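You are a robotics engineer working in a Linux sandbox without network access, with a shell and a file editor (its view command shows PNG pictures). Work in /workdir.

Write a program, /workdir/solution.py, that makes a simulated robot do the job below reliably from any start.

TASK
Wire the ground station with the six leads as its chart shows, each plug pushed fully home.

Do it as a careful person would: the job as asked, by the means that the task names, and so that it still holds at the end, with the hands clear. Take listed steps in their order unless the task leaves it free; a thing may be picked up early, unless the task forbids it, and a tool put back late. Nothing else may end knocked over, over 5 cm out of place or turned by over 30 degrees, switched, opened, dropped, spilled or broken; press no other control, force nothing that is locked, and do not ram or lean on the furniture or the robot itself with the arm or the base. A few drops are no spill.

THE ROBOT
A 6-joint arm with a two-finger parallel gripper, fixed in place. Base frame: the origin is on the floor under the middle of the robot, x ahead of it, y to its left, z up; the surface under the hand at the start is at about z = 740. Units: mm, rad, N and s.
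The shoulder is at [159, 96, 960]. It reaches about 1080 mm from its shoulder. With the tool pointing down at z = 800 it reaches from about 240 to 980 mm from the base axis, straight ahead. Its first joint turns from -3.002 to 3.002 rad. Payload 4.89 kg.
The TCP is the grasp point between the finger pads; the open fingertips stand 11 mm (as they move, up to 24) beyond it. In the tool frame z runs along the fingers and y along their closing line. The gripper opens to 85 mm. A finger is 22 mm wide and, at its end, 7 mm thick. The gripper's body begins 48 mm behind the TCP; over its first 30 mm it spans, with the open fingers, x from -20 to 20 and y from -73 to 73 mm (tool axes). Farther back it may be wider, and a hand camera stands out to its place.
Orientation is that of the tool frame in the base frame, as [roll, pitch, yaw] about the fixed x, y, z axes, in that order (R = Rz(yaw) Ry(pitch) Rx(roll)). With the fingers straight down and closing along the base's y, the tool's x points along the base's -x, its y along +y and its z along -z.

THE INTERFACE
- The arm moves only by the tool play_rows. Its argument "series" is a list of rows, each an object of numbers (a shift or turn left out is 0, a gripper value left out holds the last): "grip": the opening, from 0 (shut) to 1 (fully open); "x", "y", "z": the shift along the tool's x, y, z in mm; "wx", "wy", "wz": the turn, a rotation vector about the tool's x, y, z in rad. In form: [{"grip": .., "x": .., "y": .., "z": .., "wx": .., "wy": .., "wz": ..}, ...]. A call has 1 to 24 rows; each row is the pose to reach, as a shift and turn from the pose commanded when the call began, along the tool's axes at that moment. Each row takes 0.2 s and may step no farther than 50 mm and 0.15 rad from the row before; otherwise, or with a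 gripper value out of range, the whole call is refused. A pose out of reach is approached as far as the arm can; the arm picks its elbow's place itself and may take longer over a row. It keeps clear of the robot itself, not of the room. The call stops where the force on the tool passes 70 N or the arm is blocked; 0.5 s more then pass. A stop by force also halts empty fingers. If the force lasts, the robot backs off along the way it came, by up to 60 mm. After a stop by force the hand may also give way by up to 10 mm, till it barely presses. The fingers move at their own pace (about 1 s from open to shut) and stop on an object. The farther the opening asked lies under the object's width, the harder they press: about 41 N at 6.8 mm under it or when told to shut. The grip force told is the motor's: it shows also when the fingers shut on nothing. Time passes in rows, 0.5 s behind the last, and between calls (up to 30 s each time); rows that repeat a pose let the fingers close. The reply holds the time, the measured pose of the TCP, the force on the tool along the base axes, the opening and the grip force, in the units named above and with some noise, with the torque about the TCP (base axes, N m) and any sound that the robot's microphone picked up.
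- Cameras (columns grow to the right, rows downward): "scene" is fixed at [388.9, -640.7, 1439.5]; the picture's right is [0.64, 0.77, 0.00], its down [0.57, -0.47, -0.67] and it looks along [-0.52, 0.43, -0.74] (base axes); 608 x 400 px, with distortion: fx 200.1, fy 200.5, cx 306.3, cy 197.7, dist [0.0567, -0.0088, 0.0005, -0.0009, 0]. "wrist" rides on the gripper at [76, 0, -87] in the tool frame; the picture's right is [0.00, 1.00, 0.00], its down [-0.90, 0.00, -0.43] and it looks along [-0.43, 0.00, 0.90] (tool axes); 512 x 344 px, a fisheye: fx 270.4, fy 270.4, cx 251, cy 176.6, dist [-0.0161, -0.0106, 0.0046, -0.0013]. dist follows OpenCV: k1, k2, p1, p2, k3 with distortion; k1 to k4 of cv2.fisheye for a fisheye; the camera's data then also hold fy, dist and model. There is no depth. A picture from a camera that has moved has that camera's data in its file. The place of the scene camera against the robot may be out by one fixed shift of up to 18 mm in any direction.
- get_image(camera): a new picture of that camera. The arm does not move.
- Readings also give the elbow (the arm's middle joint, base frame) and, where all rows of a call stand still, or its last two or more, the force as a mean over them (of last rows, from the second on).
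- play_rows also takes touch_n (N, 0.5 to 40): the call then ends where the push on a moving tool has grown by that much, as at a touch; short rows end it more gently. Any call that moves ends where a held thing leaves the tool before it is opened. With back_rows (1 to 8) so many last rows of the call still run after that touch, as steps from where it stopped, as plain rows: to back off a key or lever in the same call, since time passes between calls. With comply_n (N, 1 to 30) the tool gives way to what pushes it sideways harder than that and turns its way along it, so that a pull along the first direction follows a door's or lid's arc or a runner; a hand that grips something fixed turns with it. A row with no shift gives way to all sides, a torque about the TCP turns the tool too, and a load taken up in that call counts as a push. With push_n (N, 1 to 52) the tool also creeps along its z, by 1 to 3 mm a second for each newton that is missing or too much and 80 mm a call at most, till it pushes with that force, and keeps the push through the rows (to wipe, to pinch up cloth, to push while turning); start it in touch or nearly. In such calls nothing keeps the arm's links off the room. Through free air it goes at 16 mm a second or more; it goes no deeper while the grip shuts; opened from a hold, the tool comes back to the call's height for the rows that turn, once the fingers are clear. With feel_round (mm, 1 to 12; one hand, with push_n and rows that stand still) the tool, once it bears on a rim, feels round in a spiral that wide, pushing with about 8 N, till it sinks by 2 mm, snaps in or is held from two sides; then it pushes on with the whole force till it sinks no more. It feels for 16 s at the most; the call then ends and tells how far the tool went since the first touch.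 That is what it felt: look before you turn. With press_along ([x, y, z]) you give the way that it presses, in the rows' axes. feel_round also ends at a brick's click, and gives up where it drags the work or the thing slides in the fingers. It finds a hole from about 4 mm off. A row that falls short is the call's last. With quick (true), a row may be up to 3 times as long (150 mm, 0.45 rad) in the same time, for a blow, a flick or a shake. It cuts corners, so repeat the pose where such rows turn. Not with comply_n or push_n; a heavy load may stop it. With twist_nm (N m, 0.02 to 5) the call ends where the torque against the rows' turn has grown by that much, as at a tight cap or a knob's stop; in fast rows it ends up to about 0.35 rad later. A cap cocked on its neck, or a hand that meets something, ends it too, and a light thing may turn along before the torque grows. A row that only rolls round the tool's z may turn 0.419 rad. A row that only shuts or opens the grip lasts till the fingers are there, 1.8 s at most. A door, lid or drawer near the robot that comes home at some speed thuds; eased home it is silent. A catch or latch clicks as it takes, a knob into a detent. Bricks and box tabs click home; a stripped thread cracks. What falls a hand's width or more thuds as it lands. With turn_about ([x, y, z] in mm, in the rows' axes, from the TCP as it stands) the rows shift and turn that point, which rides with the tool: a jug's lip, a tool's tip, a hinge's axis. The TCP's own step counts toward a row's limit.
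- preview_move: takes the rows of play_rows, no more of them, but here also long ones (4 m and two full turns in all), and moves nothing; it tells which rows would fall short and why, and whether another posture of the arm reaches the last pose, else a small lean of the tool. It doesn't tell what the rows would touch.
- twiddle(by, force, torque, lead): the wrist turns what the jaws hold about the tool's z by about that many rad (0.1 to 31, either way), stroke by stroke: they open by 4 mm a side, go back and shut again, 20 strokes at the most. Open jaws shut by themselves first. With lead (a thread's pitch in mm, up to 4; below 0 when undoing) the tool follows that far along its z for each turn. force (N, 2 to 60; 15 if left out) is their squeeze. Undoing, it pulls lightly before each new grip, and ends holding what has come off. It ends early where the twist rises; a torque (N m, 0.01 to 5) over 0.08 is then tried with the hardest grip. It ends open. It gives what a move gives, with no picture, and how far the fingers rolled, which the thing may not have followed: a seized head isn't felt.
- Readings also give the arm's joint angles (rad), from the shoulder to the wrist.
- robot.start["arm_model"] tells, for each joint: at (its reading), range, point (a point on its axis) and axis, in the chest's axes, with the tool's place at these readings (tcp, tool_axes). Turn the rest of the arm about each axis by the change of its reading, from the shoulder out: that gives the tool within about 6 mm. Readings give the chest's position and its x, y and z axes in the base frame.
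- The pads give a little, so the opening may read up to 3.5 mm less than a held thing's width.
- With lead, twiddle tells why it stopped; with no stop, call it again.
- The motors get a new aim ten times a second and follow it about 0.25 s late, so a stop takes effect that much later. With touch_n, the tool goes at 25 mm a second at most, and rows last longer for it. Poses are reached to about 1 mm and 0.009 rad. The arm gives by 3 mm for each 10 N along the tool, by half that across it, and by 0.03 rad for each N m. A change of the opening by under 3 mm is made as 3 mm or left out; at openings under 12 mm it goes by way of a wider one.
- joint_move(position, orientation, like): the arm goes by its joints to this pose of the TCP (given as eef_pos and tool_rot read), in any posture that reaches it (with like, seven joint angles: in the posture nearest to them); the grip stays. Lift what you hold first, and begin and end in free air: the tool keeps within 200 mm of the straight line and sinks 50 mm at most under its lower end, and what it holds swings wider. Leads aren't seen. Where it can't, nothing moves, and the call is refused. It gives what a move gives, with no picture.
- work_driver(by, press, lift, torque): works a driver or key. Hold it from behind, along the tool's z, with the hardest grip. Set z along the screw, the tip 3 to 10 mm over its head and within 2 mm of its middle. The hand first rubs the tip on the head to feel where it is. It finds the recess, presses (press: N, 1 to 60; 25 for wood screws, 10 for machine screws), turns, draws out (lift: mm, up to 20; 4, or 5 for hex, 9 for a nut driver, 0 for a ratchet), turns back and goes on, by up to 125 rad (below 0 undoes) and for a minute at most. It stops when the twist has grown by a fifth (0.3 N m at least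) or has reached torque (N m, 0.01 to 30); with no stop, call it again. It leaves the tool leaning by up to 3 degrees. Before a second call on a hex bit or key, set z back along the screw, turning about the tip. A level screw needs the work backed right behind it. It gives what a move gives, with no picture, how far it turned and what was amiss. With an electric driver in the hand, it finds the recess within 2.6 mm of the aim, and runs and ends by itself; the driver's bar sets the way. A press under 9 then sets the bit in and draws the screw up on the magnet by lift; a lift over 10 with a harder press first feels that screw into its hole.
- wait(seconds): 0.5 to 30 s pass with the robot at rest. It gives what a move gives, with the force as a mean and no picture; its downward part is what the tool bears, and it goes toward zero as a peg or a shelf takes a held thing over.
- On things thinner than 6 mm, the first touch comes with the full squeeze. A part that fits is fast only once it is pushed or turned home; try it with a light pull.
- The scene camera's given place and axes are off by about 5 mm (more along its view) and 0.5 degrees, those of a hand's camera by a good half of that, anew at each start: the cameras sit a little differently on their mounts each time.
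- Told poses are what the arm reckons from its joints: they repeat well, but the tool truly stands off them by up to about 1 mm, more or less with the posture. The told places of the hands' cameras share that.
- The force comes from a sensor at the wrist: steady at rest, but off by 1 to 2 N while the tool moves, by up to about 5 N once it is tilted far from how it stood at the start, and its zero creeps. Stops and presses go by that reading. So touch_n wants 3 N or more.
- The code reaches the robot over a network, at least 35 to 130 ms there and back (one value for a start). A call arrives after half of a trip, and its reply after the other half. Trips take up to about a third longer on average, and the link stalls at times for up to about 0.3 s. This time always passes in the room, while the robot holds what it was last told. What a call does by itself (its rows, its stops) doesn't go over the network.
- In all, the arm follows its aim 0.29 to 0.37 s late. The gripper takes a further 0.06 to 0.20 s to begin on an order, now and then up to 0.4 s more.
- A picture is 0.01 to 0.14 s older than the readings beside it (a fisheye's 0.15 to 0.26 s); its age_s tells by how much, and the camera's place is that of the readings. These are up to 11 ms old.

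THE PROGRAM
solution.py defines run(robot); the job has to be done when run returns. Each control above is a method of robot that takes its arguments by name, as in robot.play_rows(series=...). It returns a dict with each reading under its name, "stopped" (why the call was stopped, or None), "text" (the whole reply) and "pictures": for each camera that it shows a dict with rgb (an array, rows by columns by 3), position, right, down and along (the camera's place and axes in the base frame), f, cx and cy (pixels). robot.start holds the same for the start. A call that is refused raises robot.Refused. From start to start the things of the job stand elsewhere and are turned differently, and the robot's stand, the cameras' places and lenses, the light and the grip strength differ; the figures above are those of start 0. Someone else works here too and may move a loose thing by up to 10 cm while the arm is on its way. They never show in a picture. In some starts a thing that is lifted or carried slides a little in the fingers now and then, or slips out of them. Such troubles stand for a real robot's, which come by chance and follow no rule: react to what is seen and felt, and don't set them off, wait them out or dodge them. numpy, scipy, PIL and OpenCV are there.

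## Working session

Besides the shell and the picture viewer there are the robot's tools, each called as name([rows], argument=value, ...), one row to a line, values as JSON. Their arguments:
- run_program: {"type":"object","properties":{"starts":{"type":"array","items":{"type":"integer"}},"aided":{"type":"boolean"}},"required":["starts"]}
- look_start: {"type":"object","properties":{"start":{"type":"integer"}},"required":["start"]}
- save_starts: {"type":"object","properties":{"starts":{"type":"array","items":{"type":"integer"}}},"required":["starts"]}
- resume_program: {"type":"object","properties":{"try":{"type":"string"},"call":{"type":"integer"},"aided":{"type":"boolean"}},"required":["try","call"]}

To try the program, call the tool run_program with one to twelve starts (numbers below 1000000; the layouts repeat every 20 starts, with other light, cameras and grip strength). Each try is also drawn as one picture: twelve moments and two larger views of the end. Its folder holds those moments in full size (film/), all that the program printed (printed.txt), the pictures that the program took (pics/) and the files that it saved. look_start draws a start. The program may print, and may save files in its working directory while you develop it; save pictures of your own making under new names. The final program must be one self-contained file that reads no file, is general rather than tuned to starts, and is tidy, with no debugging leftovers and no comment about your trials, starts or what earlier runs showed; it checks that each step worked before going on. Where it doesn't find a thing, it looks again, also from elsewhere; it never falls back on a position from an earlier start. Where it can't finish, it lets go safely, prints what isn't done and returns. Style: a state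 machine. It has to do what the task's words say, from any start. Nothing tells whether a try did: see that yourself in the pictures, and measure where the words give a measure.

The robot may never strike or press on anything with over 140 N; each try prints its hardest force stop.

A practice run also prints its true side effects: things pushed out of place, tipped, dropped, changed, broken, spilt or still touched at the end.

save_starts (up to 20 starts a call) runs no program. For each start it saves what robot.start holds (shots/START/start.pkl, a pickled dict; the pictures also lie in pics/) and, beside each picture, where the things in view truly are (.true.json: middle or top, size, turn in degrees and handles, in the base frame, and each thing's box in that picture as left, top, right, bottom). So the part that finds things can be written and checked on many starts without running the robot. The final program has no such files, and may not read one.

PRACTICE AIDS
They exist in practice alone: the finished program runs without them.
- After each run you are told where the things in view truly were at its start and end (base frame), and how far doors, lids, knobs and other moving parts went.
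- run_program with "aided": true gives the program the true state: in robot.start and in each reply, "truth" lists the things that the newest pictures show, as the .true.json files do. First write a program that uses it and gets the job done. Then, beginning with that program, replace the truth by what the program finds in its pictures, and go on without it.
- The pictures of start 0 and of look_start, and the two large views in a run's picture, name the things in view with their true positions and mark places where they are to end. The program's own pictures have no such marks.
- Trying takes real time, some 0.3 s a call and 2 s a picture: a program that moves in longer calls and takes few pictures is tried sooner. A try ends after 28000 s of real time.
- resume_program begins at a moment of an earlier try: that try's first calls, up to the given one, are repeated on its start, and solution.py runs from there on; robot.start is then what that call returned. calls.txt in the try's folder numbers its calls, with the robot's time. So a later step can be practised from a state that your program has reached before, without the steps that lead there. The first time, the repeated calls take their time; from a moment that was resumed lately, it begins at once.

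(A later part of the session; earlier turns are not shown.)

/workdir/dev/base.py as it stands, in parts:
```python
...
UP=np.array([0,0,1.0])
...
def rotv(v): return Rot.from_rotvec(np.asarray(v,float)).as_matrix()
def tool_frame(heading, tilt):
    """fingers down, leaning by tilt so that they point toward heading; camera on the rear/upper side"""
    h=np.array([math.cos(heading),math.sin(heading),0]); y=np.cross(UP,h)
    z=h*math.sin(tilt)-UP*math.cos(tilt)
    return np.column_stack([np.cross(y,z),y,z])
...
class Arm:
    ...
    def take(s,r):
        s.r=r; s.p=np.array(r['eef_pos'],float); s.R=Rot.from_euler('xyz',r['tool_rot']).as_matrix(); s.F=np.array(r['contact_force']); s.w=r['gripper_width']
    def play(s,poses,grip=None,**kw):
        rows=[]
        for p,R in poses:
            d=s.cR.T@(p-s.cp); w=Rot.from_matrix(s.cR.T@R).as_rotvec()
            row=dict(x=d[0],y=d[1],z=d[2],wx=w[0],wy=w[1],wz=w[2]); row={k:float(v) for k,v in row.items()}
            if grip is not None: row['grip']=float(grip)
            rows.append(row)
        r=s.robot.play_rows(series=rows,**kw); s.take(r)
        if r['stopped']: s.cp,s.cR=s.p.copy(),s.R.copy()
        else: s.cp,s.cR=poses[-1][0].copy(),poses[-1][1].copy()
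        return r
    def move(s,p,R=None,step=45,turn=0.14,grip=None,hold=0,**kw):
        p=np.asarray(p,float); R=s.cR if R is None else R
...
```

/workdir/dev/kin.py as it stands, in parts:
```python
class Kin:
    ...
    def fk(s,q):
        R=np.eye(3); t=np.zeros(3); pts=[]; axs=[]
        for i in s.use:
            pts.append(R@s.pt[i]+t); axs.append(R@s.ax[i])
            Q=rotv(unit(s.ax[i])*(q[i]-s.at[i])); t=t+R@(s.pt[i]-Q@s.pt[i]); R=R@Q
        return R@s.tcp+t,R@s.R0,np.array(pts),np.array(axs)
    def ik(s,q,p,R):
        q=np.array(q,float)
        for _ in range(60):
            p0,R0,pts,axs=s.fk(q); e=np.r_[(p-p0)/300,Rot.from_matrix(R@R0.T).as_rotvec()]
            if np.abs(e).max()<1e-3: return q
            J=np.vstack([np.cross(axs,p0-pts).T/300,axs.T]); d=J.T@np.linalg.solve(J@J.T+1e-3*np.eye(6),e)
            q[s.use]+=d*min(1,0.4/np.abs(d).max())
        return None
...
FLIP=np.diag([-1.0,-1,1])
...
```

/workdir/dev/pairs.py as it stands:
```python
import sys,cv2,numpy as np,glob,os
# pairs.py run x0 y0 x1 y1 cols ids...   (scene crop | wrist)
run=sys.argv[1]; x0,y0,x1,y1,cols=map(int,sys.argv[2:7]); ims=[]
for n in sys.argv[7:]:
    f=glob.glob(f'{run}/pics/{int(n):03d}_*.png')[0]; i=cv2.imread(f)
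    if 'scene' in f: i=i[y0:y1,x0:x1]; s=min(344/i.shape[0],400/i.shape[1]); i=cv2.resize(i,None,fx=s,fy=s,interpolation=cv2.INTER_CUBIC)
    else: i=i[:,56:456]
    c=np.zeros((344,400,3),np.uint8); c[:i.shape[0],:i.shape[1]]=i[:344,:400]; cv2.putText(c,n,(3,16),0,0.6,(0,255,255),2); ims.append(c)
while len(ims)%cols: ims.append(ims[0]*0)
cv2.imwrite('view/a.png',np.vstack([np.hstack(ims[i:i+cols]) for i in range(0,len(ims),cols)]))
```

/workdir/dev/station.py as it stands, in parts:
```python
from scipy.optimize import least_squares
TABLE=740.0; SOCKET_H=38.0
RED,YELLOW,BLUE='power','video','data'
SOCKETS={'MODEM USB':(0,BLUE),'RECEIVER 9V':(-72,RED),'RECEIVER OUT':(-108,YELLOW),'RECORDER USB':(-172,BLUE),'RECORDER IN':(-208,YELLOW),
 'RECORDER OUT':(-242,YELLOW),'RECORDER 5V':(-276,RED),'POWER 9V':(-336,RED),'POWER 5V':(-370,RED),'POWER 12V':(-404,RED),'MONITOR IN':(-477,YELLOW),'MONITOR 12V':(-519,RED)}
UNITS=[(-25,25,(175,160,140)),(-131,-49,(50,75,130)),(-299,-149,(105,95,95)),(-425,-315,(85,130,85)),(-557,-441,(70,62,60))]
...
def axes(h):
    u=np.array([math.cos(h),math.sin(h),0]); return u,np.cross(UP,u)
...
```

View /workdir/view/a.png

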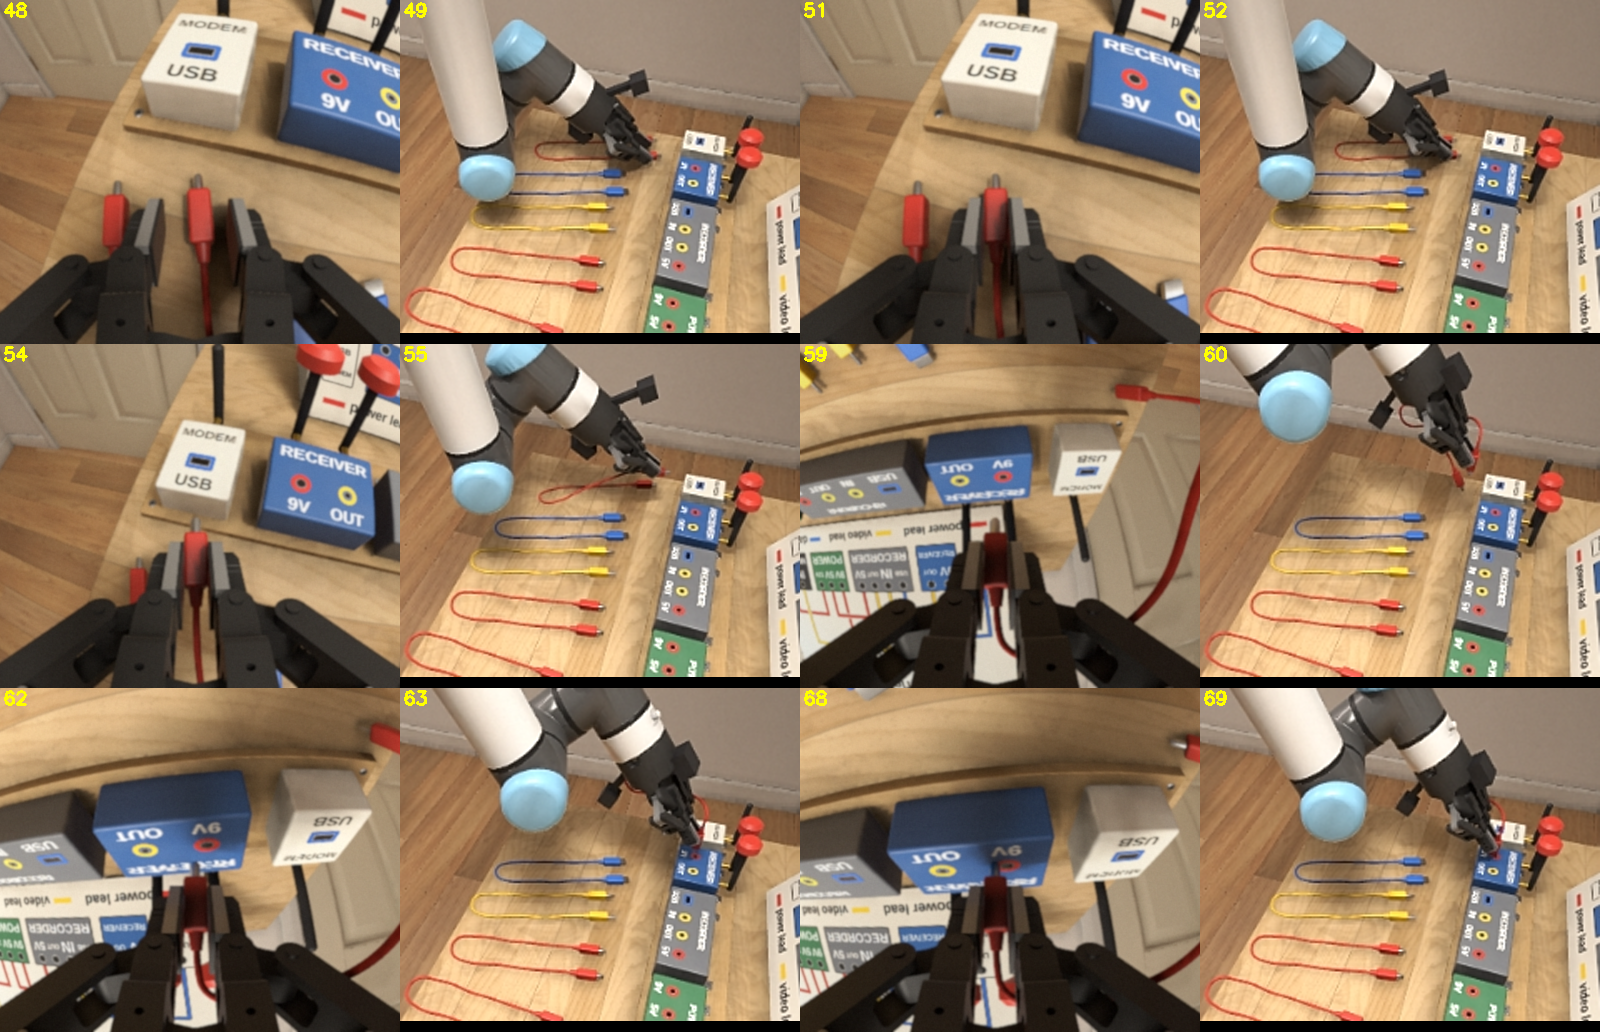

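```bash
cd /workdir; sed -i "s/'MONITOR IN':(-477/'MONITOR IN':(-476/; s/'MONITOR 12V':(-519/'MONITOR 12V':(-518/; s/SOCKET_H=38.0/SOCKET_H=42.0/" dev/station.py
python3 - <<'E'
s=open('/workdir/dev/base.py').read()
s=s.replace("""        else: s.cp,s.cR=poses[-1][0].copy(),poses[-1][1].copy()
""","""        else: s.cp,s.cR=poses[-1][0].copy(),poses[-1][1].copy()
        if np.linalg.norm(s.F)<4 and (np.linalg.norm(s.cp-s.p)>3 or Rot.from_matrix(s.cR.T@s.R).magnitude()>0.025): print('resync',(s.p-s.cp).round(1)); s.cp,s.cR=s.p.copy(),s.R.copy()
""")
open('/workdir/dev/base.py','w').write(s)
E
cat > dev/exp.py <<'E'
class X:
    def __init__(s,robot,O,h,he):
        s.robot=robot; s.a=Arm(robot); s.kin=Kin(robot.start if 'arm_model' in robot.start else pickle.load(open('/workdir/shots/9/start.pkl','rb'))); s.O=np.array(O); s.h=h; s.he=np.array(he); s.u,s.v=axes(h)
    def go(s,p,R=None,**kw): return go(s.a,s.kin,p,s.a.cR if R is None else R,**kw)
    def shots(s,w=True,sc=True):
        if w: s.robot.get_image(camera='wrist')
        if sc: s.robot.get_image(camera='scene')
    def show(s,t,r): print(t,r['time'],r['eef_pos'],r['tool_rot'],'F',r['contact_force'],'T',r['wrist_torque'],'w',r['gripper_width'],'q6',r['joint angles'][6],r['stopped'],[l for l in r['text'].split('\n') if l.split(':')[0] not in r],{k:r[k] for k in r if 'sound' in k})
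    def pick(s,c,yaw,front,th=40,tiplen=9,z=746):
        a=s.a; th=math.radians(th); g=math.radians(yaw-90); d,e=axes(g); c=np.array([*c,z],float)
        corner=c+d*(front-19); corner[2]=741.3
        for dg in (0,.03,-.03,.06,-.06,.09,-.09,.12,-.12,.15,-.15):
            R=tool_frame(g+dg,math.pi/2-th)@FLIP; p=corner-R@[-11,0,24.2]
            q0=np.array(a.r['joint angles']); q0[6]=0
            qs=[s.kin.ik(q0,p+UP*k,R@FLIP) for k in(0,80)]
            if all(abs(q[6])>0.11 for q in qs): break
        s.go(p+UP*80,R,grip=0.33); r=a.move(p,R,step=20,hold=2); r=a.move(p,R,grip=0,hold=1); s.show('shut',r)
        s.tip=R.T@(corner*[1,1,0]+UP*z+axes(g+dg)[0]*(19+tiplen)-p); s.th=th
        a.move(p+UP*50,R,step=20)
    def S(s,name): return s.O+s.v*SOCKETS[name][0]
    def tip_to(s,P,R,**kw): return s.go(P-R@s.tip,R,pivot=s.tip,**kw)
    def insert(s,name,R,off=(0,0),hover=True):
        S=s.S(name)+s.u*off[0]+s.v*off[1]; a=s.a
        s.tip_to(S+UP*20,R); r=s.tip_to(S+UP*3,R); s.show('hover',r); s.shots(sc=False)
        r=a.move(a.cp-UP*20,R,step=1,touch_n=4); s.show('touch',r); print('tip rel',(a.p+a.R@s.tip-s.S(name)).round(1))
        r=s.robot.play_rows(series=[{'x':0.}]*4,push_n=25,feel_round=4,press_along=[float(x) for x in a.R.T@-UP]); a.take(r); a.cp,a.cR=a.p.copy(),a.R.copy(); s.show('feel',r); print('tip rel',(a.p+a.R@s.tip-s.S(name)).round(1))
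        s.shots()
    def release(s):
        a=s.a; r=a.move(a.cp,grip=0.25,hold=1); s.show('open',r); r=a.move(a.cp-a.cR[:,2]*45+UP*15,step=15); r=a.move(a.cp-s.u*60+UP*130); s.show('away',r)
    def overview(s,vv,uu=-110):
        s.go(s.O+s.v*vv+s.u*uu+UP*230,tool_frame(s.h,-0.1),grip=1); s.shots()
E
cat > dev/e4.py <<'E'
def run(robot):
    x=X(robot,[762.4,-202.1,783],math.radians(-45),[0.81,3.44,2.1,0.04,-0.71,0.31]); a=x.a
    x.pick((384,-499),23,11.5,tiplen=14); p0=a.cp.copy()
    a.move(p0+UP*100,hold=2); x.shots(w=False)
    a.move(p0+UP*200,hold=2); x.shots(w=False)
    a.move(p0+UP*350,hold=2); x.shots(w=False)
    x.tip_to(p0+UP*330-x.u*30,tool_frame(x.h,x.th)); robot.wait(seconds=2); x.shots()
    x.tip_to(p0+UP*200-x.u*30,tool_frame(x.h,x.th)); x.shots()
    x.tip_to(x.S('MONITOR IN')+UP*100,tool_frame(x.h,x.th)); x.shots(w=False)
    x.insert('MONITOR IN',tool_frame(x.h,x.th)); x.release(); x.overview(-450)
    x.pick((385,-392),42,14); 
    x.tip_to(x.S('POWER 12V')+UP*30-x.u*60,tool_frame(x.h,x.th)); x.shots(w=False)
    x.insert('POWER 12V',tool_frame(x.h,x.th)); x.release(); x.overview(-400)
E
cat dev/base.py dev/station.py dev/kin.py dev/exp.py dev/e4.py > solution.py
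```

```text
(no output)
```

run_program(starts=[9])

```text
start 9: the program ran to its end; ended at 99 s after 55 calls; force stops 0; side effects: none; picture: runs/007_start9/film.png
truly, at the start (base frame, mm): power lead middle [604.0, -92.0, 743.0]; power plug middle [716.0, -122.0, 746.0], turned 64.0 degrees; power plug middle [697.0, -161.0, 746.0], turned 64.0 degrees; power lead middle [379.0, -269.0, 743.0]; power plug middle [485.0, -316.0, 746.0], turned 55.0 degrees; power plug middle [460.0, -352.0, 746.0], turned 55.0 degrees; power lead middle [292.0, -322.0, 743.0]; power plug middle [385.0, -392.0, 746.0], turned 42.0 degrees; power plug middle [353.0, -421.0, 746.0], turned 42.0 degrees; video lead middle [440.0, -195.0, 743.0]; video plug middle [553.0, -231.0, 746.0], turned 62.0 degrees; video plug middle [532.0, -269.0, 746.0], turned 62.0 degrees; video lead middle [302.0, -411.0, 743.0]; video plug middle [384.0, -499.0, 746.0], turned 23.0 degrees; video plug middle [343.0, -516.0, 746.0], turned 23.0 degrees; data lead middle [505.0, -140.0, 742.0]
truly, at the end (base frame, mm): power lead middle [604.0, -92.0, 743.0]; power plug middle [716.0, -122.0, 746.0], turned 64.0 degrees; power plug middle [697.0, -161.0, 746.0], turned 64.0 degrees; power lead middle [379.0, -269.0, 743.0]; power plug middle [485.0, -316.0, 746.0], turned 55.0 degrees; power plug middle [460.0, -352.0, 746.0], turned 55.0 degrees; power lead middle [293.0, -322.0, 743.0]; power plug middle [385.0, -392.0, 746.0], turned 42.0 degrees; power plug middle [353.0, -421.0, 746.0], turned 40.0 degrees; video lead middle [440.0, -195.0, 743.0]; video plug middle [553.0, -231.0, 746.0], turned 62.0 degrees; video plug middle [532.0, -269.0, 746.0],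 turned 62.0 degrees; video lead middle [391.0, -604.0, 796.0]; video plug middle [427.0, -539.0, 795.0], turned -134.0 degrees; video plug middle [370.0, -506.0, 756.0], turned 173.0 degrees; data lead middle [505.0, -140.0, 742.0]
shut 12.2 [375.6, -481.9, 765.2] [-3.138, -0.874, -1.11] F [-1.2, 1.9, 1.3] T [-0.1, -0.05, 0.0] w 11.8 q6 3.028 None [] {}
hover 35.9 [412.0, -524.9, 830.1] [-3.14, 0.702, 2.36] F [-1.2, 1.1, 0.6] T [-0.07, -0.06, -0.01] w 11.8 q6 -0.433 None [] {}
touch 37.9 [412.4, -525.4, 826.5] [-3.14, 0.702, 2.36] F [-0.3, -0.4, 0.6] T [-0.05, -0.1, 0.02] w 11.8 q6 -0.431 stopped in row 7: the force on the tool changed by as much as was asked; the commanded pose now lies on the row's line, as far along as the tool got [] {}
tip rel [ 0.3 -0.5 -0.9]
feel 41.3 [412.2, -525.0, 812.9] [-3.141, 0.742, 2.363] F [-0.9, 0.5, 2.3] T [-0.09, -0.08, 0.01] w 11.8 q6 -0.433 stopped in row 4: it sank and bears again, or is held from two sides; the commanded pose is now the measured one [] {}
tip rel [  1.5  -1.2 -13.7]
open 42.9 [412.2, -525.0, 812.9] [-3.141, 0.742, 2.363] F [-1.6, 0.8, 0.7] T [-0.03, -0.09, 0.02] w 20.7 q6 -0.433 None [] {}
away 45.9 [348.3, -461.2, 990.3] [-3.141, 0.742, 2.363] F [-1.2, 1.3, -0.6] T [-0.17, -0.16, -0.04] w 20.7 q6 -0.545 None [] {}
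resync [ 0.1 -0.3 21.3]
resync [ 0.1 -0.3 21.3]
shut 58.6 [374.1, -380.1, 786.6] [-3.134, -0.869, -0.843] F [-0.8, 1.3, 0.6] T [-0.08, 0.0, -0.07] w 0.0 q6 2.791 None [] {}
hover 69.4 [462.8, -473.6, 825.6] [-3.137, 0.698, 2.358] F [-1.2, 1.3, 0.3] T [-0.12, -0.1, -0.01] w 0.0 q6 -0.311 None [] {}
touch 74.2 [462.7, -473.5, 808.5] [-3.137, 0.698, 2.358] F [-1.0, 1.1, 1.2] T [-0.13, -0.11, -0.03] w 0.0 q6 -0.311 stopped in row 20: the force on the tool changed by as much as was asked; the commanded pose now lies on the row's line, as far along as the tool got [] {}
tip rel [ -0.5   0.5 -14. ]
feel 91.5 [461.0, -473.1, 808.3] [-3.136, 0.704, 2.352] F [-3.1, 6.1, 9.6] T [-0.07, -0.19, 0.03] w 0.0 q6 -0.307 None [] {}
tip rel [ -2.2   0.6 -14.1]
open 93.5 [460.9, -473.0, 808.6] [-3.136, 0.702, 2.351] F [-1.9, 1.4, 0.8] T [-0.14, -0.14, -0.02] w 20.7 q6 -0.305 None [] {}
resync [ 0.8 -2.3 -3.6]
away 96.6 [398.8, -411.5, 984.2] [-3.138, 0.702, 2.36] F [-1.2, 1.0, -0.3] T [-0.12, -0.13, -0.02] w 20.7 q6 -0.394 None [] {}
```

```bash
cd /workdir; head -c 1500 runs/007_start9/printed.txt; ls runs/007_start9/pics/*.png | xargs -n1 basename | tr '\n' ' '
```

```text
shut 12.2 [375.6, -481.9, 765.2] [-3.138, -0.874, -1.11] F [-1.2, 1.9, 1.3] T [-0.1, -0.05, 0.0] w 11.8 q6 3.028 None [] {}
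hover 35.9 [412.0, -524.9, 830.1] [-3.14, 0.702, 2.36] F [-1.2, 1.1, 0.6] T [-0.07, -0.06, -0.01] w 11.8 q6 -0.433 None [] {}
touch 37.9 [412.4, -525.4, 826.5] [-3.14, 0.702, 2.36] F [-0.3, -0.4, 0.6] T [-0.05, -0.1, 0.02] w 11.8 q6 -0.431 stopped in row 7: the force on the tool changed by as much as was asked; the commanded pose now lies on the row's line, as far along as the tool got [] {}
tip rel [ 0.3 -0.5 -0.9]
feel 41.3 [412.2, -525.0, 812.9] [-3.141, 0.742, 2.363] F [-0.9, 0.5, 2.3] T [-0.09, -0.08, 0.01] w 11.8 q6 -0.433 stopped in row 4: it sank and bears again, or is held from two sides; the commanded pose is now the measured one [] {}
tip rel [  1.5  -1.2 -13.7]
open 42.9 [412.2, -525.0, 812.9] [-3.141, 0.742, 2.363] F [-1.6, 0.8, 0.7] T [-0.03, -0.09, 0.02] w 20.7 q6 -0.433 None [] {}
away 45.9 [348.3, -461.2, 990.3] [-3.141, 0.742, 2.363] F [-1.2, 1.3, -0.6] T [-0.17, -0.16, -0.04] w 20.7 q6 -0.545 None [] {}
resync [ 0.1 -0.3 21.3]
resync [ 0.1 -0.3 21.3]
shut 58.6 [374.1, -380.1, 786.6] [-3.134, -0.869, -0.843] F [-0.8, 1.3, 0.6] T [-0.08, 0.0, -0.07] w 0.0 q6 2.791 None [] {}
hover 69.4 [462.8, -473.6, 825.6] [-3.137, 0.698, 2.358] F [-1.2, 1.3, 0.3] T [-0.12, -0.1, -0.01] w 0.0 q6 -0.311 None [] {}
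touch 74.2 [462.7, -473.5, 808.5] [-3.137, 0.698, 2.358] F [-1.0, 1.1, 1.2] T [-0.13, -0.11, -0.03] w 0.0 q6 -0.311 stopped in row 20: the fo000_scene.png 000_wrist.png 009_scene.png 011_scene.png 013_scene.png 018_wrist.png 019_scene.png 021_wrist.png 022_scene.png 024_scene.png 027_wrist.png 031_wrist.png 032_scene.png 038_wrist.png 039_scene.png 050_scene.png 053_wrist.png 058_wrist.png 059_scene.png 065_wrist.png 066_scene.png 
```

```bash
cd /workdir; python3 dev/pairs.py runs/007_start9 180 60 540 370 4 9 11 13 19 22 24 27 31 32 38 39 65
```

```text
(no output)
```

View /workdir/view/a.png

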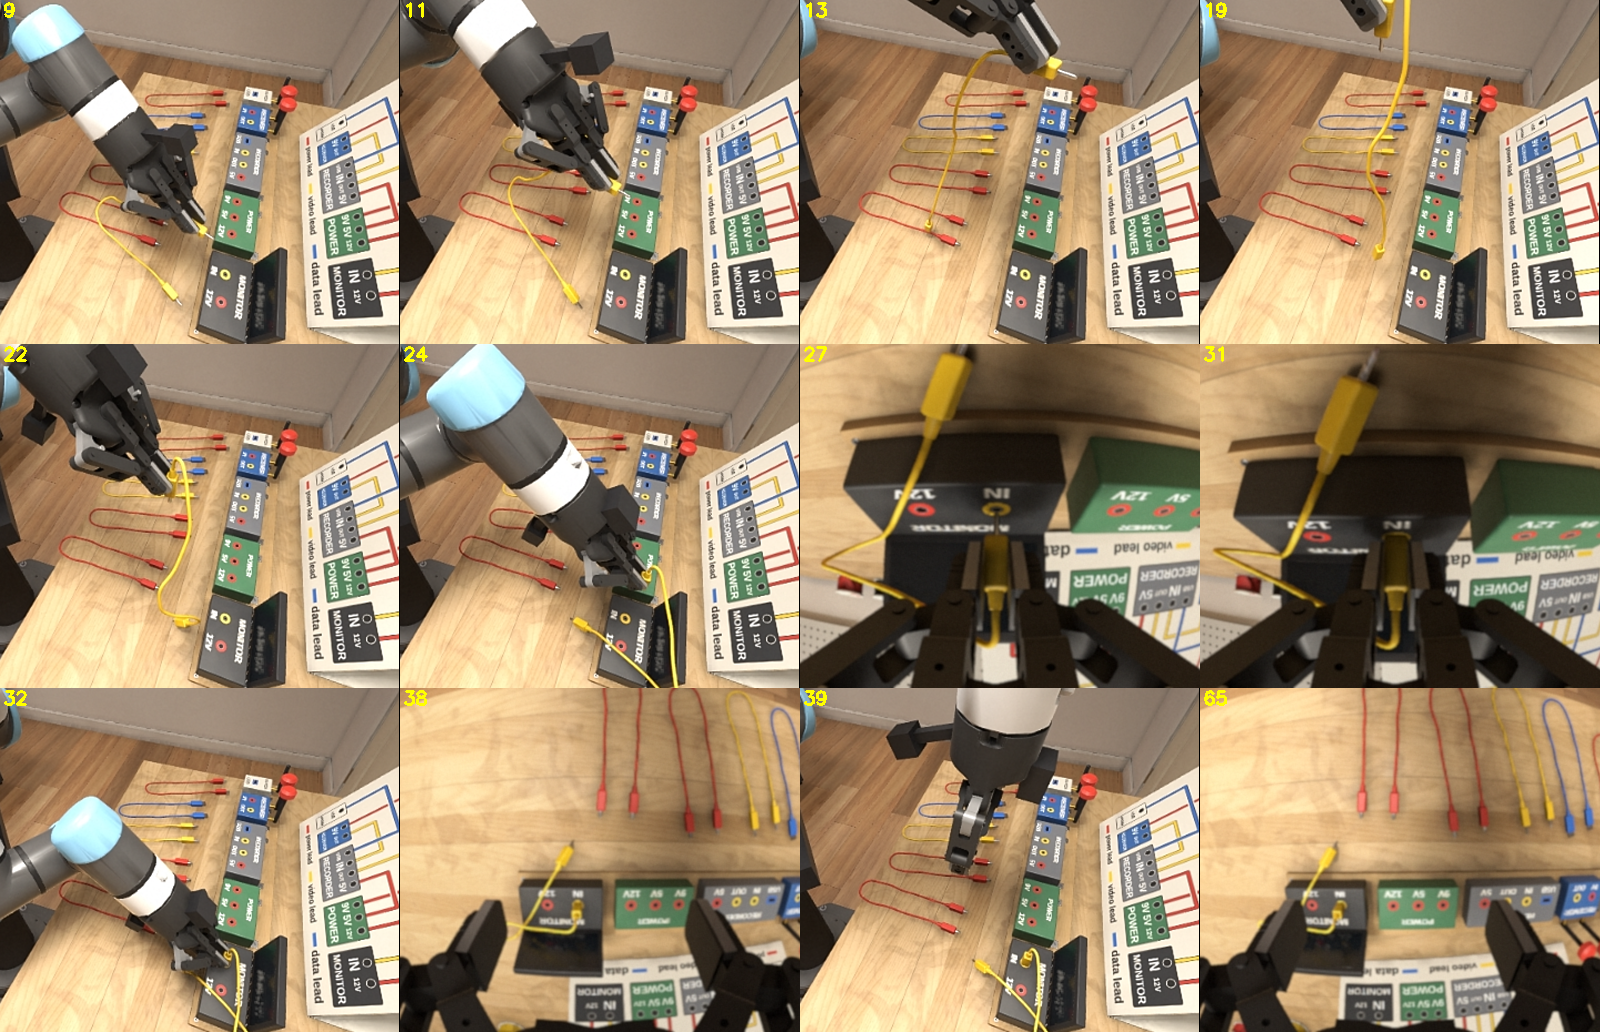

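```bash
cd /workdir; cat > dev/e5.py <<'E'
def run(robot):
    x=X(robot,[762.4,-202.1,783],math.radians(-45),[0.81,3.44,2.1,0.04,-0.71,0.31]); a=x.a
    def prev(poses):
        rows=[]
        for p,R in poses:
            d=a.cR.T@(p-a.cp); w=Rot.from_matrix(a.cR.T@R).as_rotvec(); rows.append({k:float(v) for k,v in zip(('x','y','z','wx','wy','wz'),[*d,*w])})
        return robot.preview_move(series=rows)
    first=True; out=[]
    for az in(-20,-50,-75):
      for dg in(-60,-30,0,30,60):
        for th in(35,40,45,50,55,60):
            g=math.radians(az+dg); R=tool_frame(g,math.pi/2-math.radians(th)); e=axes(math.radians(az))[0]
            z=741.3-(R@FLIP@[-11,0,24.2])[2]
            r=prev([(e*700+UP*900,R)]+[(e*k+UP*z,R) for k in range(700,399,-20)])
            out.append((az,dg,th,r))
            if first: print(r); first=False
    pickle.dump(out,open('prev.pkl','wb'))
E
cat dev/base.py dev/station.py dev/kin.py dev/exp.py dev/e5.py > solution.py
```

```text
(no output)
```

run_program(starts=[9], aided=true)

```text
start 9: the program ran to its end; ended at 4 s after 90 calls; force stops 0; side effects: none; picture: runs/008_start9/film.png
truly, at the start (base frame, mm): power lead middle [604.0, -92.0, 743.0]; power plug middle [716.0, -122.0, 746.0], turned 64.0 degrees; power plug middle [697.0, -161.0, 746.0], turned 64.0 degrees; power lead middle [379.0, -269.0, 743.0]; power plug middle [485.0, -316.0, 746.0], turned 55.0 degrees; power plug middle [460.0, -352.0, 746.0], turned 55.0 degrees; power lead middle [292.0, -322.0, 743.0]; power plug middle [385.0, -392.0, 746.0], turned 42.0 degrees; power plug middle [353.0, -421.0, 746.0], turned 42.0 degrees; video lead middle [440.0, -195.0, 743.0]; video plug middle [553.0, -231.0, 746.0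], turned 62.0 degrees; video plug middle [532.0, -269.0, 746.0], turned 62.0 degrees; video lead middle [302.0, -411.0, 743.0]; video plug middle [384.0, -499.0, 746.0], turned 23.0 degrees; video plug middle [343.0, -516.0, 746.0], turned 23.0 degrees; data lead middle [505.0, -140.0, 742.0]
truly, at the end (base frame, mm): power lead middle [604.0, -92.0, 743.0]; power plug middle [716.0, -122.0, 746.0], turned 64.0 degrees; power plug middle [697.0, -161.0, 746.0], turned 64.0 degrees; power lead middle [379.0, -269.0, 743.0]; power plug middle [485.0, -316.0, 746.0], turned 55.0 degrees; power plug middle [460.0, -352.0, 746.0], turned 55.0 degrees; power lead middle [292.0, -322.0, 743.0]; power plug middle [385.0, -392.0, 746.0], turned 42.0 degrees; power plug middle [353.0, -421.0, 746.0], turned 42.0 degrees; video lead middle [440.0, -195.0, 743.0]; video plug middle [553.0, -231.0, 746.0], turned 62.0 degrees; video plug middle [532.0, -269.0, 746.0], turned 62.0 degrees; video lead middle [302.0, -411.0, 743.0]; video plug middle [384.0, -499.0, 746.0], turned 23.0 degrees; video plug middle [343.0, -516.0, 746.0], turned 23.0 degrees; data lead middle [505.0, -140.0, 742.0]
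', 'centre': [604.0, -92.0, 743.0], 'corners': [[538.0, -45.0, 742.0], [528.0, -74.0, 742.0], [677.0, -152.0, 746.0], [696.0, -112.0, 746.0]], 'top_z': 746.0}, {'name': 'power plug', 'centre': [716.0, -122.0, 746.0], 'size': [12.0, 12.0, 46.0], 'yaw': 64.0, 'tilt': 90, 'foot_top_z': [740.0, 752.0]}, {'name': 'power plug', 'centre': [697.0, -161.0, 746.0], 'size': [12.0, 12.0, 46.0], 'yaw': 64.0, 'tilt': 90, 'foot_top_z': [740.0, 752.0]}, {'name': 'power lead', 'centre': [379.0, -269.0, 743.0], 'corners': [[327.0, -210.0, 742.0], [307.0, -238.0, 742.0], [442.0, -340.0, 746.0], [467.0, -304.0, 746.0]], 'top_z': 746.0}, {'name': 'power plug', 'centre': [485.0, -316.0, 746.0], 'size': [12.0, 12.0, 46.0], 'yaw': 55.0, 'tilt': 90, 'foot_top_z': [740.0, 752.0]}, {'name': 'power plug', 'centre': [460.0, -352.0, 746.0], 'size': [12.0, 12.0, 46.0], 'yaw': 55.0, 'tilt': 90, 'foot_top_z': [740.0, 752.0]}, {'name': 'power lead', 'centre': [292.0, -322.0, 743.0], 'corners': [[229.0, -277.0, 742.0], [338.0, -405.0, 746.0], [370.0, -375.0, 746.0], [253.0, -254.0, 742.0]], 'top_z': 746.0}, {'name': 'power plug', 'centre': [385.0, -392.0, 746.0], 'size': [12.0, 12.0, 46.0], 'yaw': 42.0, 'tilt': 90, 'foot_top_z': [740.0, 752.0]}, {'name': 'power plug', 'centre': [353.0, -421.0, 746.0], 'size': [12.0, 12.0, 46.0], 'yaw': 42.0, 'tilt': 90, 'foot_top_z': [740.0, 752.0]}, {'name': 'video lead', 'centre': [440.0, -195.0, 743.0], 'corners': [[381.0, -143.0, 742.0], [365.0, -173.0, 742.0], [511.0, -258.0, 746.0], [532.0, -219.0, 746.0]], 'top_z': 746.0}, {'name': 'video plug', 'centre': [553.0, -231.0, 746.0], 'size': [12.0, 12.0, 51.0], 'yaw': 62.0, 'tilt': 90, 'foot_top_z': [740.0, 752.0]}, {'name': 'video plug', 'centre': [532.0, -269.0, 746.0], 'size': [12.0, 12.0, 51.0], 'yaw': 62.0, 'tilt':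 90, 'foot_top_z': [740.0, 752.0]}, {'name': 'video lead', 'centre': [302.0, -411.0, 743.0], 'corners': [[241.0, -360.0, 742.0], [334.0, -494.0, 746.0], [375.0, -477.0, 746.0], [269.0, -341.0, 742.0]], 'top_z': 746.0}, {'name': 'video plug', 'centre': [384.0, -499.0, 746.0], 'size': [12.0, 12.0, 51.0], 'yaw': 23.0, 'tilt': 90, 'foot_top_z': [740.0, 752.0]}, {'name': 'video plug', 'centre': [343.0, -516.0, 746.0], 'size': [12.0, 12.0, 51.0], 'yaw': 23.0, 'tilt': 90, 'foot_top_z': [740.0, 752.0]}, {'name': 'data lead', 'centre': [505.0, -140.0, 742.0], 'corners': [[444.0, -92.0, 742.0], [430.0, -121.0, 742.0], [577.0, -201.0, 744.0], [596.0, -161.0, 744.0]], 'top_z': 744.0}], 'pictures': {}}
```

```bash
cd /workdir; cat > dev/t6.py <<'E'
exec(open('dev/base.py').read()); exec(open('dev/station.py').read()); exec(open('dev/kin.py').read())
o=pickle.load(open('runs/008_start9/prev.pkl','rb'))
print([k for k in o[0][3]]); print(o[12][3]['text'][:1200]); print(o[-1][3]['text'][:900])
st=pickle.load(open('shots/9/start.pkl','rb')); kin=Kin(st); print(kin.lim)
for z in (786.6,765.2):
    R=Rot.from_euler('xyz',[-3.134,-0.869,-0.843]).as_matrix()
    q=kin.ik(np.array(st['joint angles'])*[1,1,1,1,1,1,0],np.array([374.1,-380.1,z]),R@FLIP); print(q.round(3),kin.fk(q)[2].round())
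E
python3 dev/t6.py
```

```text
['stopped', 'text', 'every row is in reach', 'truth', 'pictures']
would fall short: row 9, 10, 11, 12, 13, 14, 15, 16, 17 (row 9: the arm would meet the robot's body; short by 20.0 mm and 0.0 rad; no clear posture reaches the last pose from here; it does with the tool turned by [0.157, 0.14, 0.157] rad about the base axes)
would fall short: row 10, 11, 12, 13, 14, 15, 16, 17 (row 10: the arm would meet the robot's body; short by 6.0 mm and 0.0 rad; no clear posture reaches the last pose from here; it does with the tool turned by [0.14, 0.506, 0.0] rad about the base axes)
[[-2.96706  2.96706]
 [-1.65806  1.95477]
 [ 0.       0.     ]
 [ 0.03491  2.86234]
 [-1.15192  4.76475]
 [-2.96706  2.96706]
 [-3.05433  3.05433]]
[-1.358  0.821  0.     2.587  4.205  1.178 -0.352] [[  60.    0.  960.]
 [ 195.   29.  960.]
 [ 133. -303. 1250.]
 [ 111. -202.  871.]
 [ 235. -175.  871.]
 [ 301. -300.  878.]]
[-1.358  0.91   0.     2.563  4.27   1.178 -0.352] [[  60.    0.  960.]
 [ 195.   29.  960.]
 [ 138. -327. 1221.]
 [ 111. -202.  850.]
 [ 235. -175.  850.]
 [ 301. -300.  857.]]
```

```bash
cd /workdir; cat >> dev/t6.py <<'E'
import re
for az,dg,th,r in o:
    m=re.search(r'row (\d+): ([^;]*); short by ([\d.]+)',r['text'])
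    if not m: print(az,dg,th,'ok',end=' | '); continue
    k=700-20*(int(m[1])-2)+float(m[3])
    g=math.radians(az+dg); R=tool_frame(g,math.pi/2-math.radians(th)); e=axes(math.radians(az))[0]; z=741.3-(R@FLIP@[-11,0,24.2])[2]
    q=kin.ik(np.array(st['joint angles'])*[1,1,1,1,1,1,0],e*k+UP*z,R); P=kin.fk(q)[2]
    print(az,dg,th,round(k),m[2][-12:],P[3].round().astype(int),P[4].round().astype(int)[:2],q[[3,4,5]].round(1),end=' | ' if th%10 else '\n')
E
python3 dev/t6.py | tail -n +23
```

```text
-20 -60 35 ok | -20 -60 40 ok | -20 -60 45 ok | -20 -60 50 ok | -20 -60 55 ok | -20 -60 60 ok | -20 -30 35 500 robot's body [225 -95 822] [292  12] [2.6 4.6 1.8] | -20 -30 40 486 robot's body [212 -93 846] [283  12] [2.6 4.5 1.8]
-20 -30 45 461 robot's body [190 -87 868] [265  16] [2.7 4.4 1.7] | -20 -30 50 448 robot's body [182 -86 889] [260  14] [2.7 4.3 1.7]
-20 -30 55 431 robot's body [171 -85 909] [253  12] [2.8 4.1 1.7] | -20 -30 60 425 robot's body [172 -90 928] [257   5] [2.8 3.9 1.6]
-20 0 35 580 robot's body [ 223 -170  825] [317 -84] [2.5 4.3 1.2] | -20 0 40 558 robot's body [ 209 -159  849] [305 -75] [2.5 4.2 1.2]
-20 0 45 500 robot's body [ 161 -126  873] [264 -50] [2.7 4.3 1.2] | -20 0 50 481 robot's body [ 155 -119  895] [258 -45] [2.7 4.1 1.2]
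-20 0 55 460 robot's body [ 148 -112  916] [252 -39] [2.8 4.  1.2] | -20 0 60 449 robot's body [ 152 -114  934] [255 -39] [2.8 3.8 1.3]
-20 30 35 581 robot's body [ 196 -219  859] [ 306 -156] [2.5 3.7 0.7] | -20 30 40 475 robot's body [ 113 -140  905] [ 233 -101] [2.8 3.7 0.7]
-20 30 45 464 robot's body [ 115 -137  922] [235 -95] [2.8 3.6 0.8] | -20 30 50 456 robot's body [ 121 -137  936] [239 -91] [2.8 3.5 0.9]
-20 30 55 446 robot's body [ 127 -136  950] [243 -86] [2.8 3.4 1. ] | -20 30 60 434 robot's body [ 132 -134  962] [246 -80] [2.8 3.3 1.1]
-20 60 35 ok | -20 60 40 ok | -20 60 45 ok | -20 60 50 ok | -20 60 55 ok | -20 60 60 ok | -50 -60 35 458 robot's body [ 213 -181  843] [ 312 -102] [2.5 4.  2.3] | -50 -60 40 421 robot's body [ 182 -156  866] [285 -81] [2.6 4.1 2.3]
-50 -60 45 ok | -50 -60 50 ok | -50 -60 55 ok | -50 -60 60 ok | -50 -30 35 586 robot's body [ 202 -259  822] [ 315 -201] [2.3 4.2 1.8] | -50 -30 40 573 robot's body [ 193 -254  846] [ 307 -197] [2.4 4.1 1.8]
-50 -30 45 536 robot's body [ 170 -228  868] [ 286 -176] [2.5 4.  1.7] | -50 -30 50 443 robot's body [ 114 -150  889] [ 235 -113] [2.7 4.2 1.7]
-50 -30 55 423 robot's body [ 104 -140  908] [ 227 -108] [2.8 4.1 1.6] | -50 -30 60 410 robot's body [  99 -139  927] [ 223 -110] [2.8 3.9 1.6]
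-50 0 35 605 robot's body [ 124 -276  825] [ 249 -251] [2.4 4.2 1.2] | -50 0 40 585 robot's body [ 119 -263  849] [ 244 -238] [2.4 4.1 1.2]
-50 0 45 479 robot's body [  70 -159  876] [ 197 -157] [2.7 4.2 1.1] | -50 0 50 459 robot's body [  68 -149  898] [ 195 -148] [2.8 4.1 1.1]
-50 0 55 440 robot's body [  67 -142  918] [ 194 -142] [2.8 4.  1.2] | -50 0 60 429 robot's body [  70 -147  937] [ 197 -145] [2.8 3.8 1.3]
-50 30 35 468 robot's body [  21 -159  894] [ 143 -195] [2.7 3.6 0.6] | -50 30 40 443 robot's body [  21 -141  917] [ 142 -181] [2.8 3.5 0.7]
-50 30 45 437 robot's body [  26 -145  930] [ 148 -180] [2.8 3.4 0.8] | -50 30 50 430 robot's body [  31 -149  943] [ 154 -179] [2.8 3.4 0.9]
-50 30 55 420 robot's body [  36 -151  956] [ 160 -177] [2.8 3.3 1. ] | -50 30 60 408 robot's body [  41 -151  967] [ 166 -173] [2.8 3.2 1.1]
-50 60 35 430 robot's body [ -14 -245  959] [ 107 -285] [2.5 2.4 0.8] | -50 60 40 425 robot's body [  -5 -236  968] [ 116 -274] [2.5 2.4 0.8]
-50 60 45 415 robot's body [   2 -224  978] [ 124 -260] [2.6 2.5 0.9] | -50 60 50 ok | -50 60 55 ok | -50 60 60 ok | -75 -60 35 476 robot's body [ 123 -268  841] [ 247 -242] [2.4 3.9 2.3] | -75 -60 40 447 robot's body [ 108 -241  864] [ 233 -220] [2.5 3.9 2.2]
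-75 -60 45 ok | -75 -60 50 ok | -75 -60 55 ok | -75 -60 60 ok | -75 -30 35 546 robot's body [  66 -277  822] [ 193 -277] [2.4 4.3 1.8] | -75 -30 40 531 robot's body [  60 -265  845] [ 187 -268] [2.4 4.2 1.8]
-75 -30 45 495 robot's body [  51 -233  867] [ 178 -242] [2.5 4.1 1.7] | -75 -30 50 415 robot's body [  38 -151  888] [ 162 -175] [2.7 4.3 1.6]
-75 -30 55 ok | -75 -30 60 ok | -75 0 35 580 robot's body [  -7 -275  825] [ 115 -308] [2.4 4.2 1.1] | -75 0 40 561 robot's body [  -6 -261  849] [ 116 -296] [2.4 4.1 1.2]
-75 0 45 520 robot's body [  -6 -224  873] [ 114 -264] [2.5 4.  1.2] | -75 0 50 509 robot's body [  -5 -225  895] [ 116 -264] [2.5 3.9 1.2]
-75 0 55 496 robot's body [  -3 -225  915] [ 118 -263] [2.6 3.7 1.3] | -75 0 60 483 robot's body [  -2 -227  933] [ 120 -264] [2.6 3.6 1.3]
-75 30 35 560 robot's body [ -66 -261  863] [  47 -319] [2.4 3.6 0.7] | -75 30 40 554 robot's body [ -61 -265  885] [  53 -320] [2.4 3.5 0.8]
-75 30 45 554 robot's body [ -55 -276  904] [  61 -328] [2.4 3.4 0.8] | -75 30 50 554 robot's body [ -49 -290  921] [  69 -337] [2.4 3.3 0.9]
-75 30 55 547 robot's body [ -42 -296  938] [  77 -340] [2.4 3.2 1. ] | -75 30 60 534 robot's body [ -36 -297  953] [  84 -339] [2.4 3.1 1.1]
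-75 60 35 586 robot's body [-112 -373  929] [   2 -428] [2.1 2.5 0.6] | -75 60 40 584 robot's body [-103 -374  940] [  13 -427] [2.1 2.5 0.7]
-75 60 45 579 robot's body [ -93 -374  952] [  24 -424] [2.1 2.6 0.8] | -75 60 50 570 robot's body [ -83 -370  963] [  35 -418] [2.1 2.6 0.9]
-75 60 55 560 robot's body [ -72 -367  973] [  46 -412] [2.1 2.6 1. ] | -75 60 60 546 robot's body [ -61 -359  982] [  58 -402] [2.2 2.6 1. ]
```

```bash
cd /workdir; cat >> dev/exp.py <<'E'
    def path(s,poses,**kw):
        for i in range(0,len(poses),24):
            r=s.a.play(poses[i:i+24],**kw)
            if r['stopped']: print('STOP',r['stopped']); break
        return r
    def turn(s,P,lean):
        a=s.a; R0=a.cR.copy(); t0=a.cp+R0@s.tip; y=R0[:,1]*-1; g=math.atan2(-y[0],y[1]); sg=np.sign(a.r['joint angles'][6])
        yaw=((s.h-sg*lean-g-math.pi)*sg)%(2*math.pi)*sg; n=34; poses=[]
        for k in range(1,n+1):
            f=k/n; R=rotv(UP*yaw*max(0,(f-0.2)/0.8))@rotv(y*math.pi/2*min(1,f/0.55))@R0
            poses.append((t0+(P-t0)*f-R@s.tip,R))
        r=s.path(poses[:17]); s.shots(w=False); r=s.path(poses[17:]); s.show('turned',r); s.shots(w=False)
        return R
E
sed -i 's/r=s.robot.play_rows(series=\[{.x.:0.}\]\*4,push_n=25/r=s.robot.play_rows(series=[{"x":0.}]*4,push_n=22/' dev/exp.py
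cat > dev/e6.py <<'E'
def run(robot):
    x=X(robot,[762.4,-202.1,783],math.radians(-45),[0.81,3.44,2.1,0.04,-0.71,0.31]); a=x.a
    x.show=lambda t,r:print(t,r['eef_pos'],r['contact_force'],r['gripper_width'],r['joint angles'][6],(r['stopped'] or '')[:50])
    for c,yaw,front,tl,name in[((384,-499),23,11.5,14,'MONITOR IN'),((385,-392),42,14,9,'POWER 12V'),((485,-316),55,14,9,'RECORDER 5V'),((553,-231),62,11.5,14,'RECEIVER OUT')]:
        x.pick(c,yaw,front,th=45,tiplen=tl)
        S=x.S(name); R=x.turn(S-x.u*60+UP*30,0.4)
        x.insert(name,R); x.release(); x.overview(SOCKETS[name][0])
E
cat dev/base.py dev/station.py dev/kin.py dev/exp.py dev/e6.py > solution.py
```

```text
(no output)
```

run_program(starts=[9], aided=true)

```text
start 9: the program ran to its end; ended at 151 s after 88 calls; force stops 0; side effects: none; picture: runs/009_start9/film.png
truly, at the start (base frame, mm): power lead middle [604.0, -92.0, 743.0]; power plug middle [716.0, -122.0, 746.0], turned 64.0 degrees; power plug middle [697.0, -161.0, 746.0], turned 64.0 degrees; power lead middle [379.0, -269.0, 743.0]; power plug middle [485.0, -316.0, 746.0], turned 55.0 degrees; power plug middle [460.0, -352.0, 746.0], turned 55.0 degrees; power lead middle [292.0, -322.0, 743.0]; power plug middle [385.0, -392.0, 746.0], turned 42.0 degrees; power plug middle [353.0, -421.0, 746.0], turned 42.0 degrees; video lead middle [440.0, -195.0, 743.0]; video plug middle [553.0, -231.0, 746.0], turned 62.0 degrees; video plug middle [532.0, -269.0, 746.0], turned 62.0 degrees; video lead middle [302.0, -411.0, 743.0]; video plug middle [384.0, -499.0, 746.0], turned 23.0 degrees; video plug middle [343.0, -516.0, 746.0], turned 23.0 degrees; data lead middle [505.0, -140.0, 742.0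]
truly, at the end (base frame, mm): power lead middle [604.0, -92.0, 743.0]; power plug middle [716.0, -122.0, 746.0], turned 64.0 degrees; power plug middle [697.0, -161.0, 746.0], turned 64.0 degrees; power lead middle [557.0, -463.0, 808.0]; power plug middle [568.0, -399.0, 802.0], turned -159.0 degrees; power plug middle [488.0, -374.0, 755.0], turned -151.0 degrees; power lead middle [425.0, -547.0, 823.0]; power plug middle [478.0, -487.0, 797.0], turned -158.0 degrees; power plug middle [375.0, -455.0, 751.0], turned 125.0 degrees; video lead middle [640.0, -250.0, 775.0]; video plug middle [687.0, -278.0, 795.0], turned -158.0 degrees; video plug middle [516.0, -311.0, 746.0], turned -59.0 degrees; video lead middle [404.0, -617.0, 820.0]; video plug middle [427.0, -539.0, 795.0], turned -158.0 degrees; video plug middle [345.0, -533.0, 750.0], turned 179.0 degrees; data lead middle [505.0, -140.0, 742.0]
shut [376.8, -483.9, 766.0] [-1.6, 1.6, 0.8] 11.8 3.025 
turned [375.7, -477.8, 855.7] [-1.0, 2.1, 0.1] 11.8 -0.038 
hover [418.4, -519.5, 828.4] [-1.5, 2.0, 0.8] 11.8 0.005 
touch [418.7, -520.1, 824.1] [-1.0, 2.5, 0.9] 11.8 0.005 stopped in row 7: the force on the tool changed by
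tip rel [ 0.4 -0.4 -1.1]
feel [418.4, -518.7, 810.7] [-1.8, 0.5, 1.4] 11.8 -0.003 stopped in row 4: it sank and bears again, or is h
tip rel [  1.1  -1.4 -13.2]
open [418.3, -518.7, 810.7] [-2.3, 1.3, 0.3] 20.7 -0.003 
away [363.4, -444.7, 984.6] [-1.6, 1.3, -0.6] 20.7 -0.047 
shut [375.8, -381.8, 765.6] [-0.8, 0.8, 1.2] 11.8 2.786 
turned [427.2, -426.7, 850.4] [-2.0, 2.3, -0.9] 11.8 0.086 
hover [469.4, -469.3, 823.1] [-1.0, 1.4, 0.8] 11.8 0.115 
touch [469.9, -470.0, 819.9] [0.0, 0.7, 1.1] 11.8 0.115 stopped in row 6: the force on the tool changed by
tip rel [ 0.9 -1.  -0.4]
feel [469.4, -468.7, 810.0] [-1.5, 0.8, 2.6] 11.8 0.106 stopped in row 4: it sank and bears again, or is h
tip rel [ 1.  -1.2 -9.3]
open [469.6, -469.0, 808.9] [-1.9, 1.0, 0.6] 20.7 0.106 
away [413.6, -394.9, 983.9] [-1.3, 1.3, -0.5] 20.7 0.087 
shut [473.5, -308.3, 765.1] [-1.5, 1.4, 0.8] 11.8 2.817 
turned [517.8, -336.4, 850.4] [-1.3, 2.0, -0.1] 11.8 0.326 
hover [559.6, -378.1, 822.9] [-1.9, 1.6, 0.5] 11.8 0.323 
touch [560.4, -379.4, 819.9] [0.1, 0.3, 1.7] 11.8 0.321 stopped in row 7: the force on the tool changed by
tip rel [ 1.  -1.  -0.3]
feel [558.8, -377.8, 814.2] [-1.5, 0.3, 1.0] 11.8 0.323 stopped in row 4: it sank and bears again, or is h
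tip rel [ 0.9 -1.  -4.8]
open [558.8, -377.8, 814.2] [-1.6, 0.7, -0.1] 20.7 0.323 
away [502.7, -304.4, 988.7] [-1.4, 1.8, -0.4] 20.7 0.354 
shut [538.4, -223.4, 765.8] [-1.3, 1.0, 0.2] 11.8 2.918 
turned [636.0, -217.4, 855.3] [-1.2, 1.5, 0.1] 11.8 0.635 
hover [678.3, -260.3, 828.2] [-1.6, 2.0, 0.6] 11.8 0.597 
touch [678.3, -260.7, 824.5] [-1.3, 0.9, 2.3] 11.8 0.595 stopped in row 7: the force on the tool changed by
tip rel [-0.1 -1.  -0.8]
feel [679.4, -259.3, 810.8] [-2.0, 1.0, 1.9] 11.8 0.586 stopped in row 4: it sank and bears again, or is h
tip rel [  1.3  -1.4 -13.6]
open [679.4, -259.3, 810.8] [-1.6, 1.6, 0.5] 20.7 0.586 
away [624.3, -186.8, 985.6] [-1.7, 1.9, 0.0] 20.7 0.675
```

```bash
cd /workdir; ls runs/009_start9/pics/*.png | xargs -n1 basename | tr '\n' ' '
```

```text
000_scene.png 000_wrist.png 010_scene.png 012_scene.png 015_wrist.png 019_wrist.png 020_scene.png 026_wrist.png 027_scene.png 037_scene.png 039_scene.png 042_wrist.png 046_wrist.png 047_scene.png 053_wrist.png 054_scene.png 063_scene.png 065_scene.png 068_wrist.png 072_wrist.png 073_scene.png 079_wrist.png 080_scene.png 089_scene.png 091_scene.png 094_wrist.png 098_wrist.png 099_scene.png 104_wrist.png 105_scene.png 
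```

```bash
cd /workdir; python3 dev/pairs.py runs/009_start9 180 60 540 370 4 10 12 26 53 63 65 72 79 89 91 104 105
```

```text
(no output)
```

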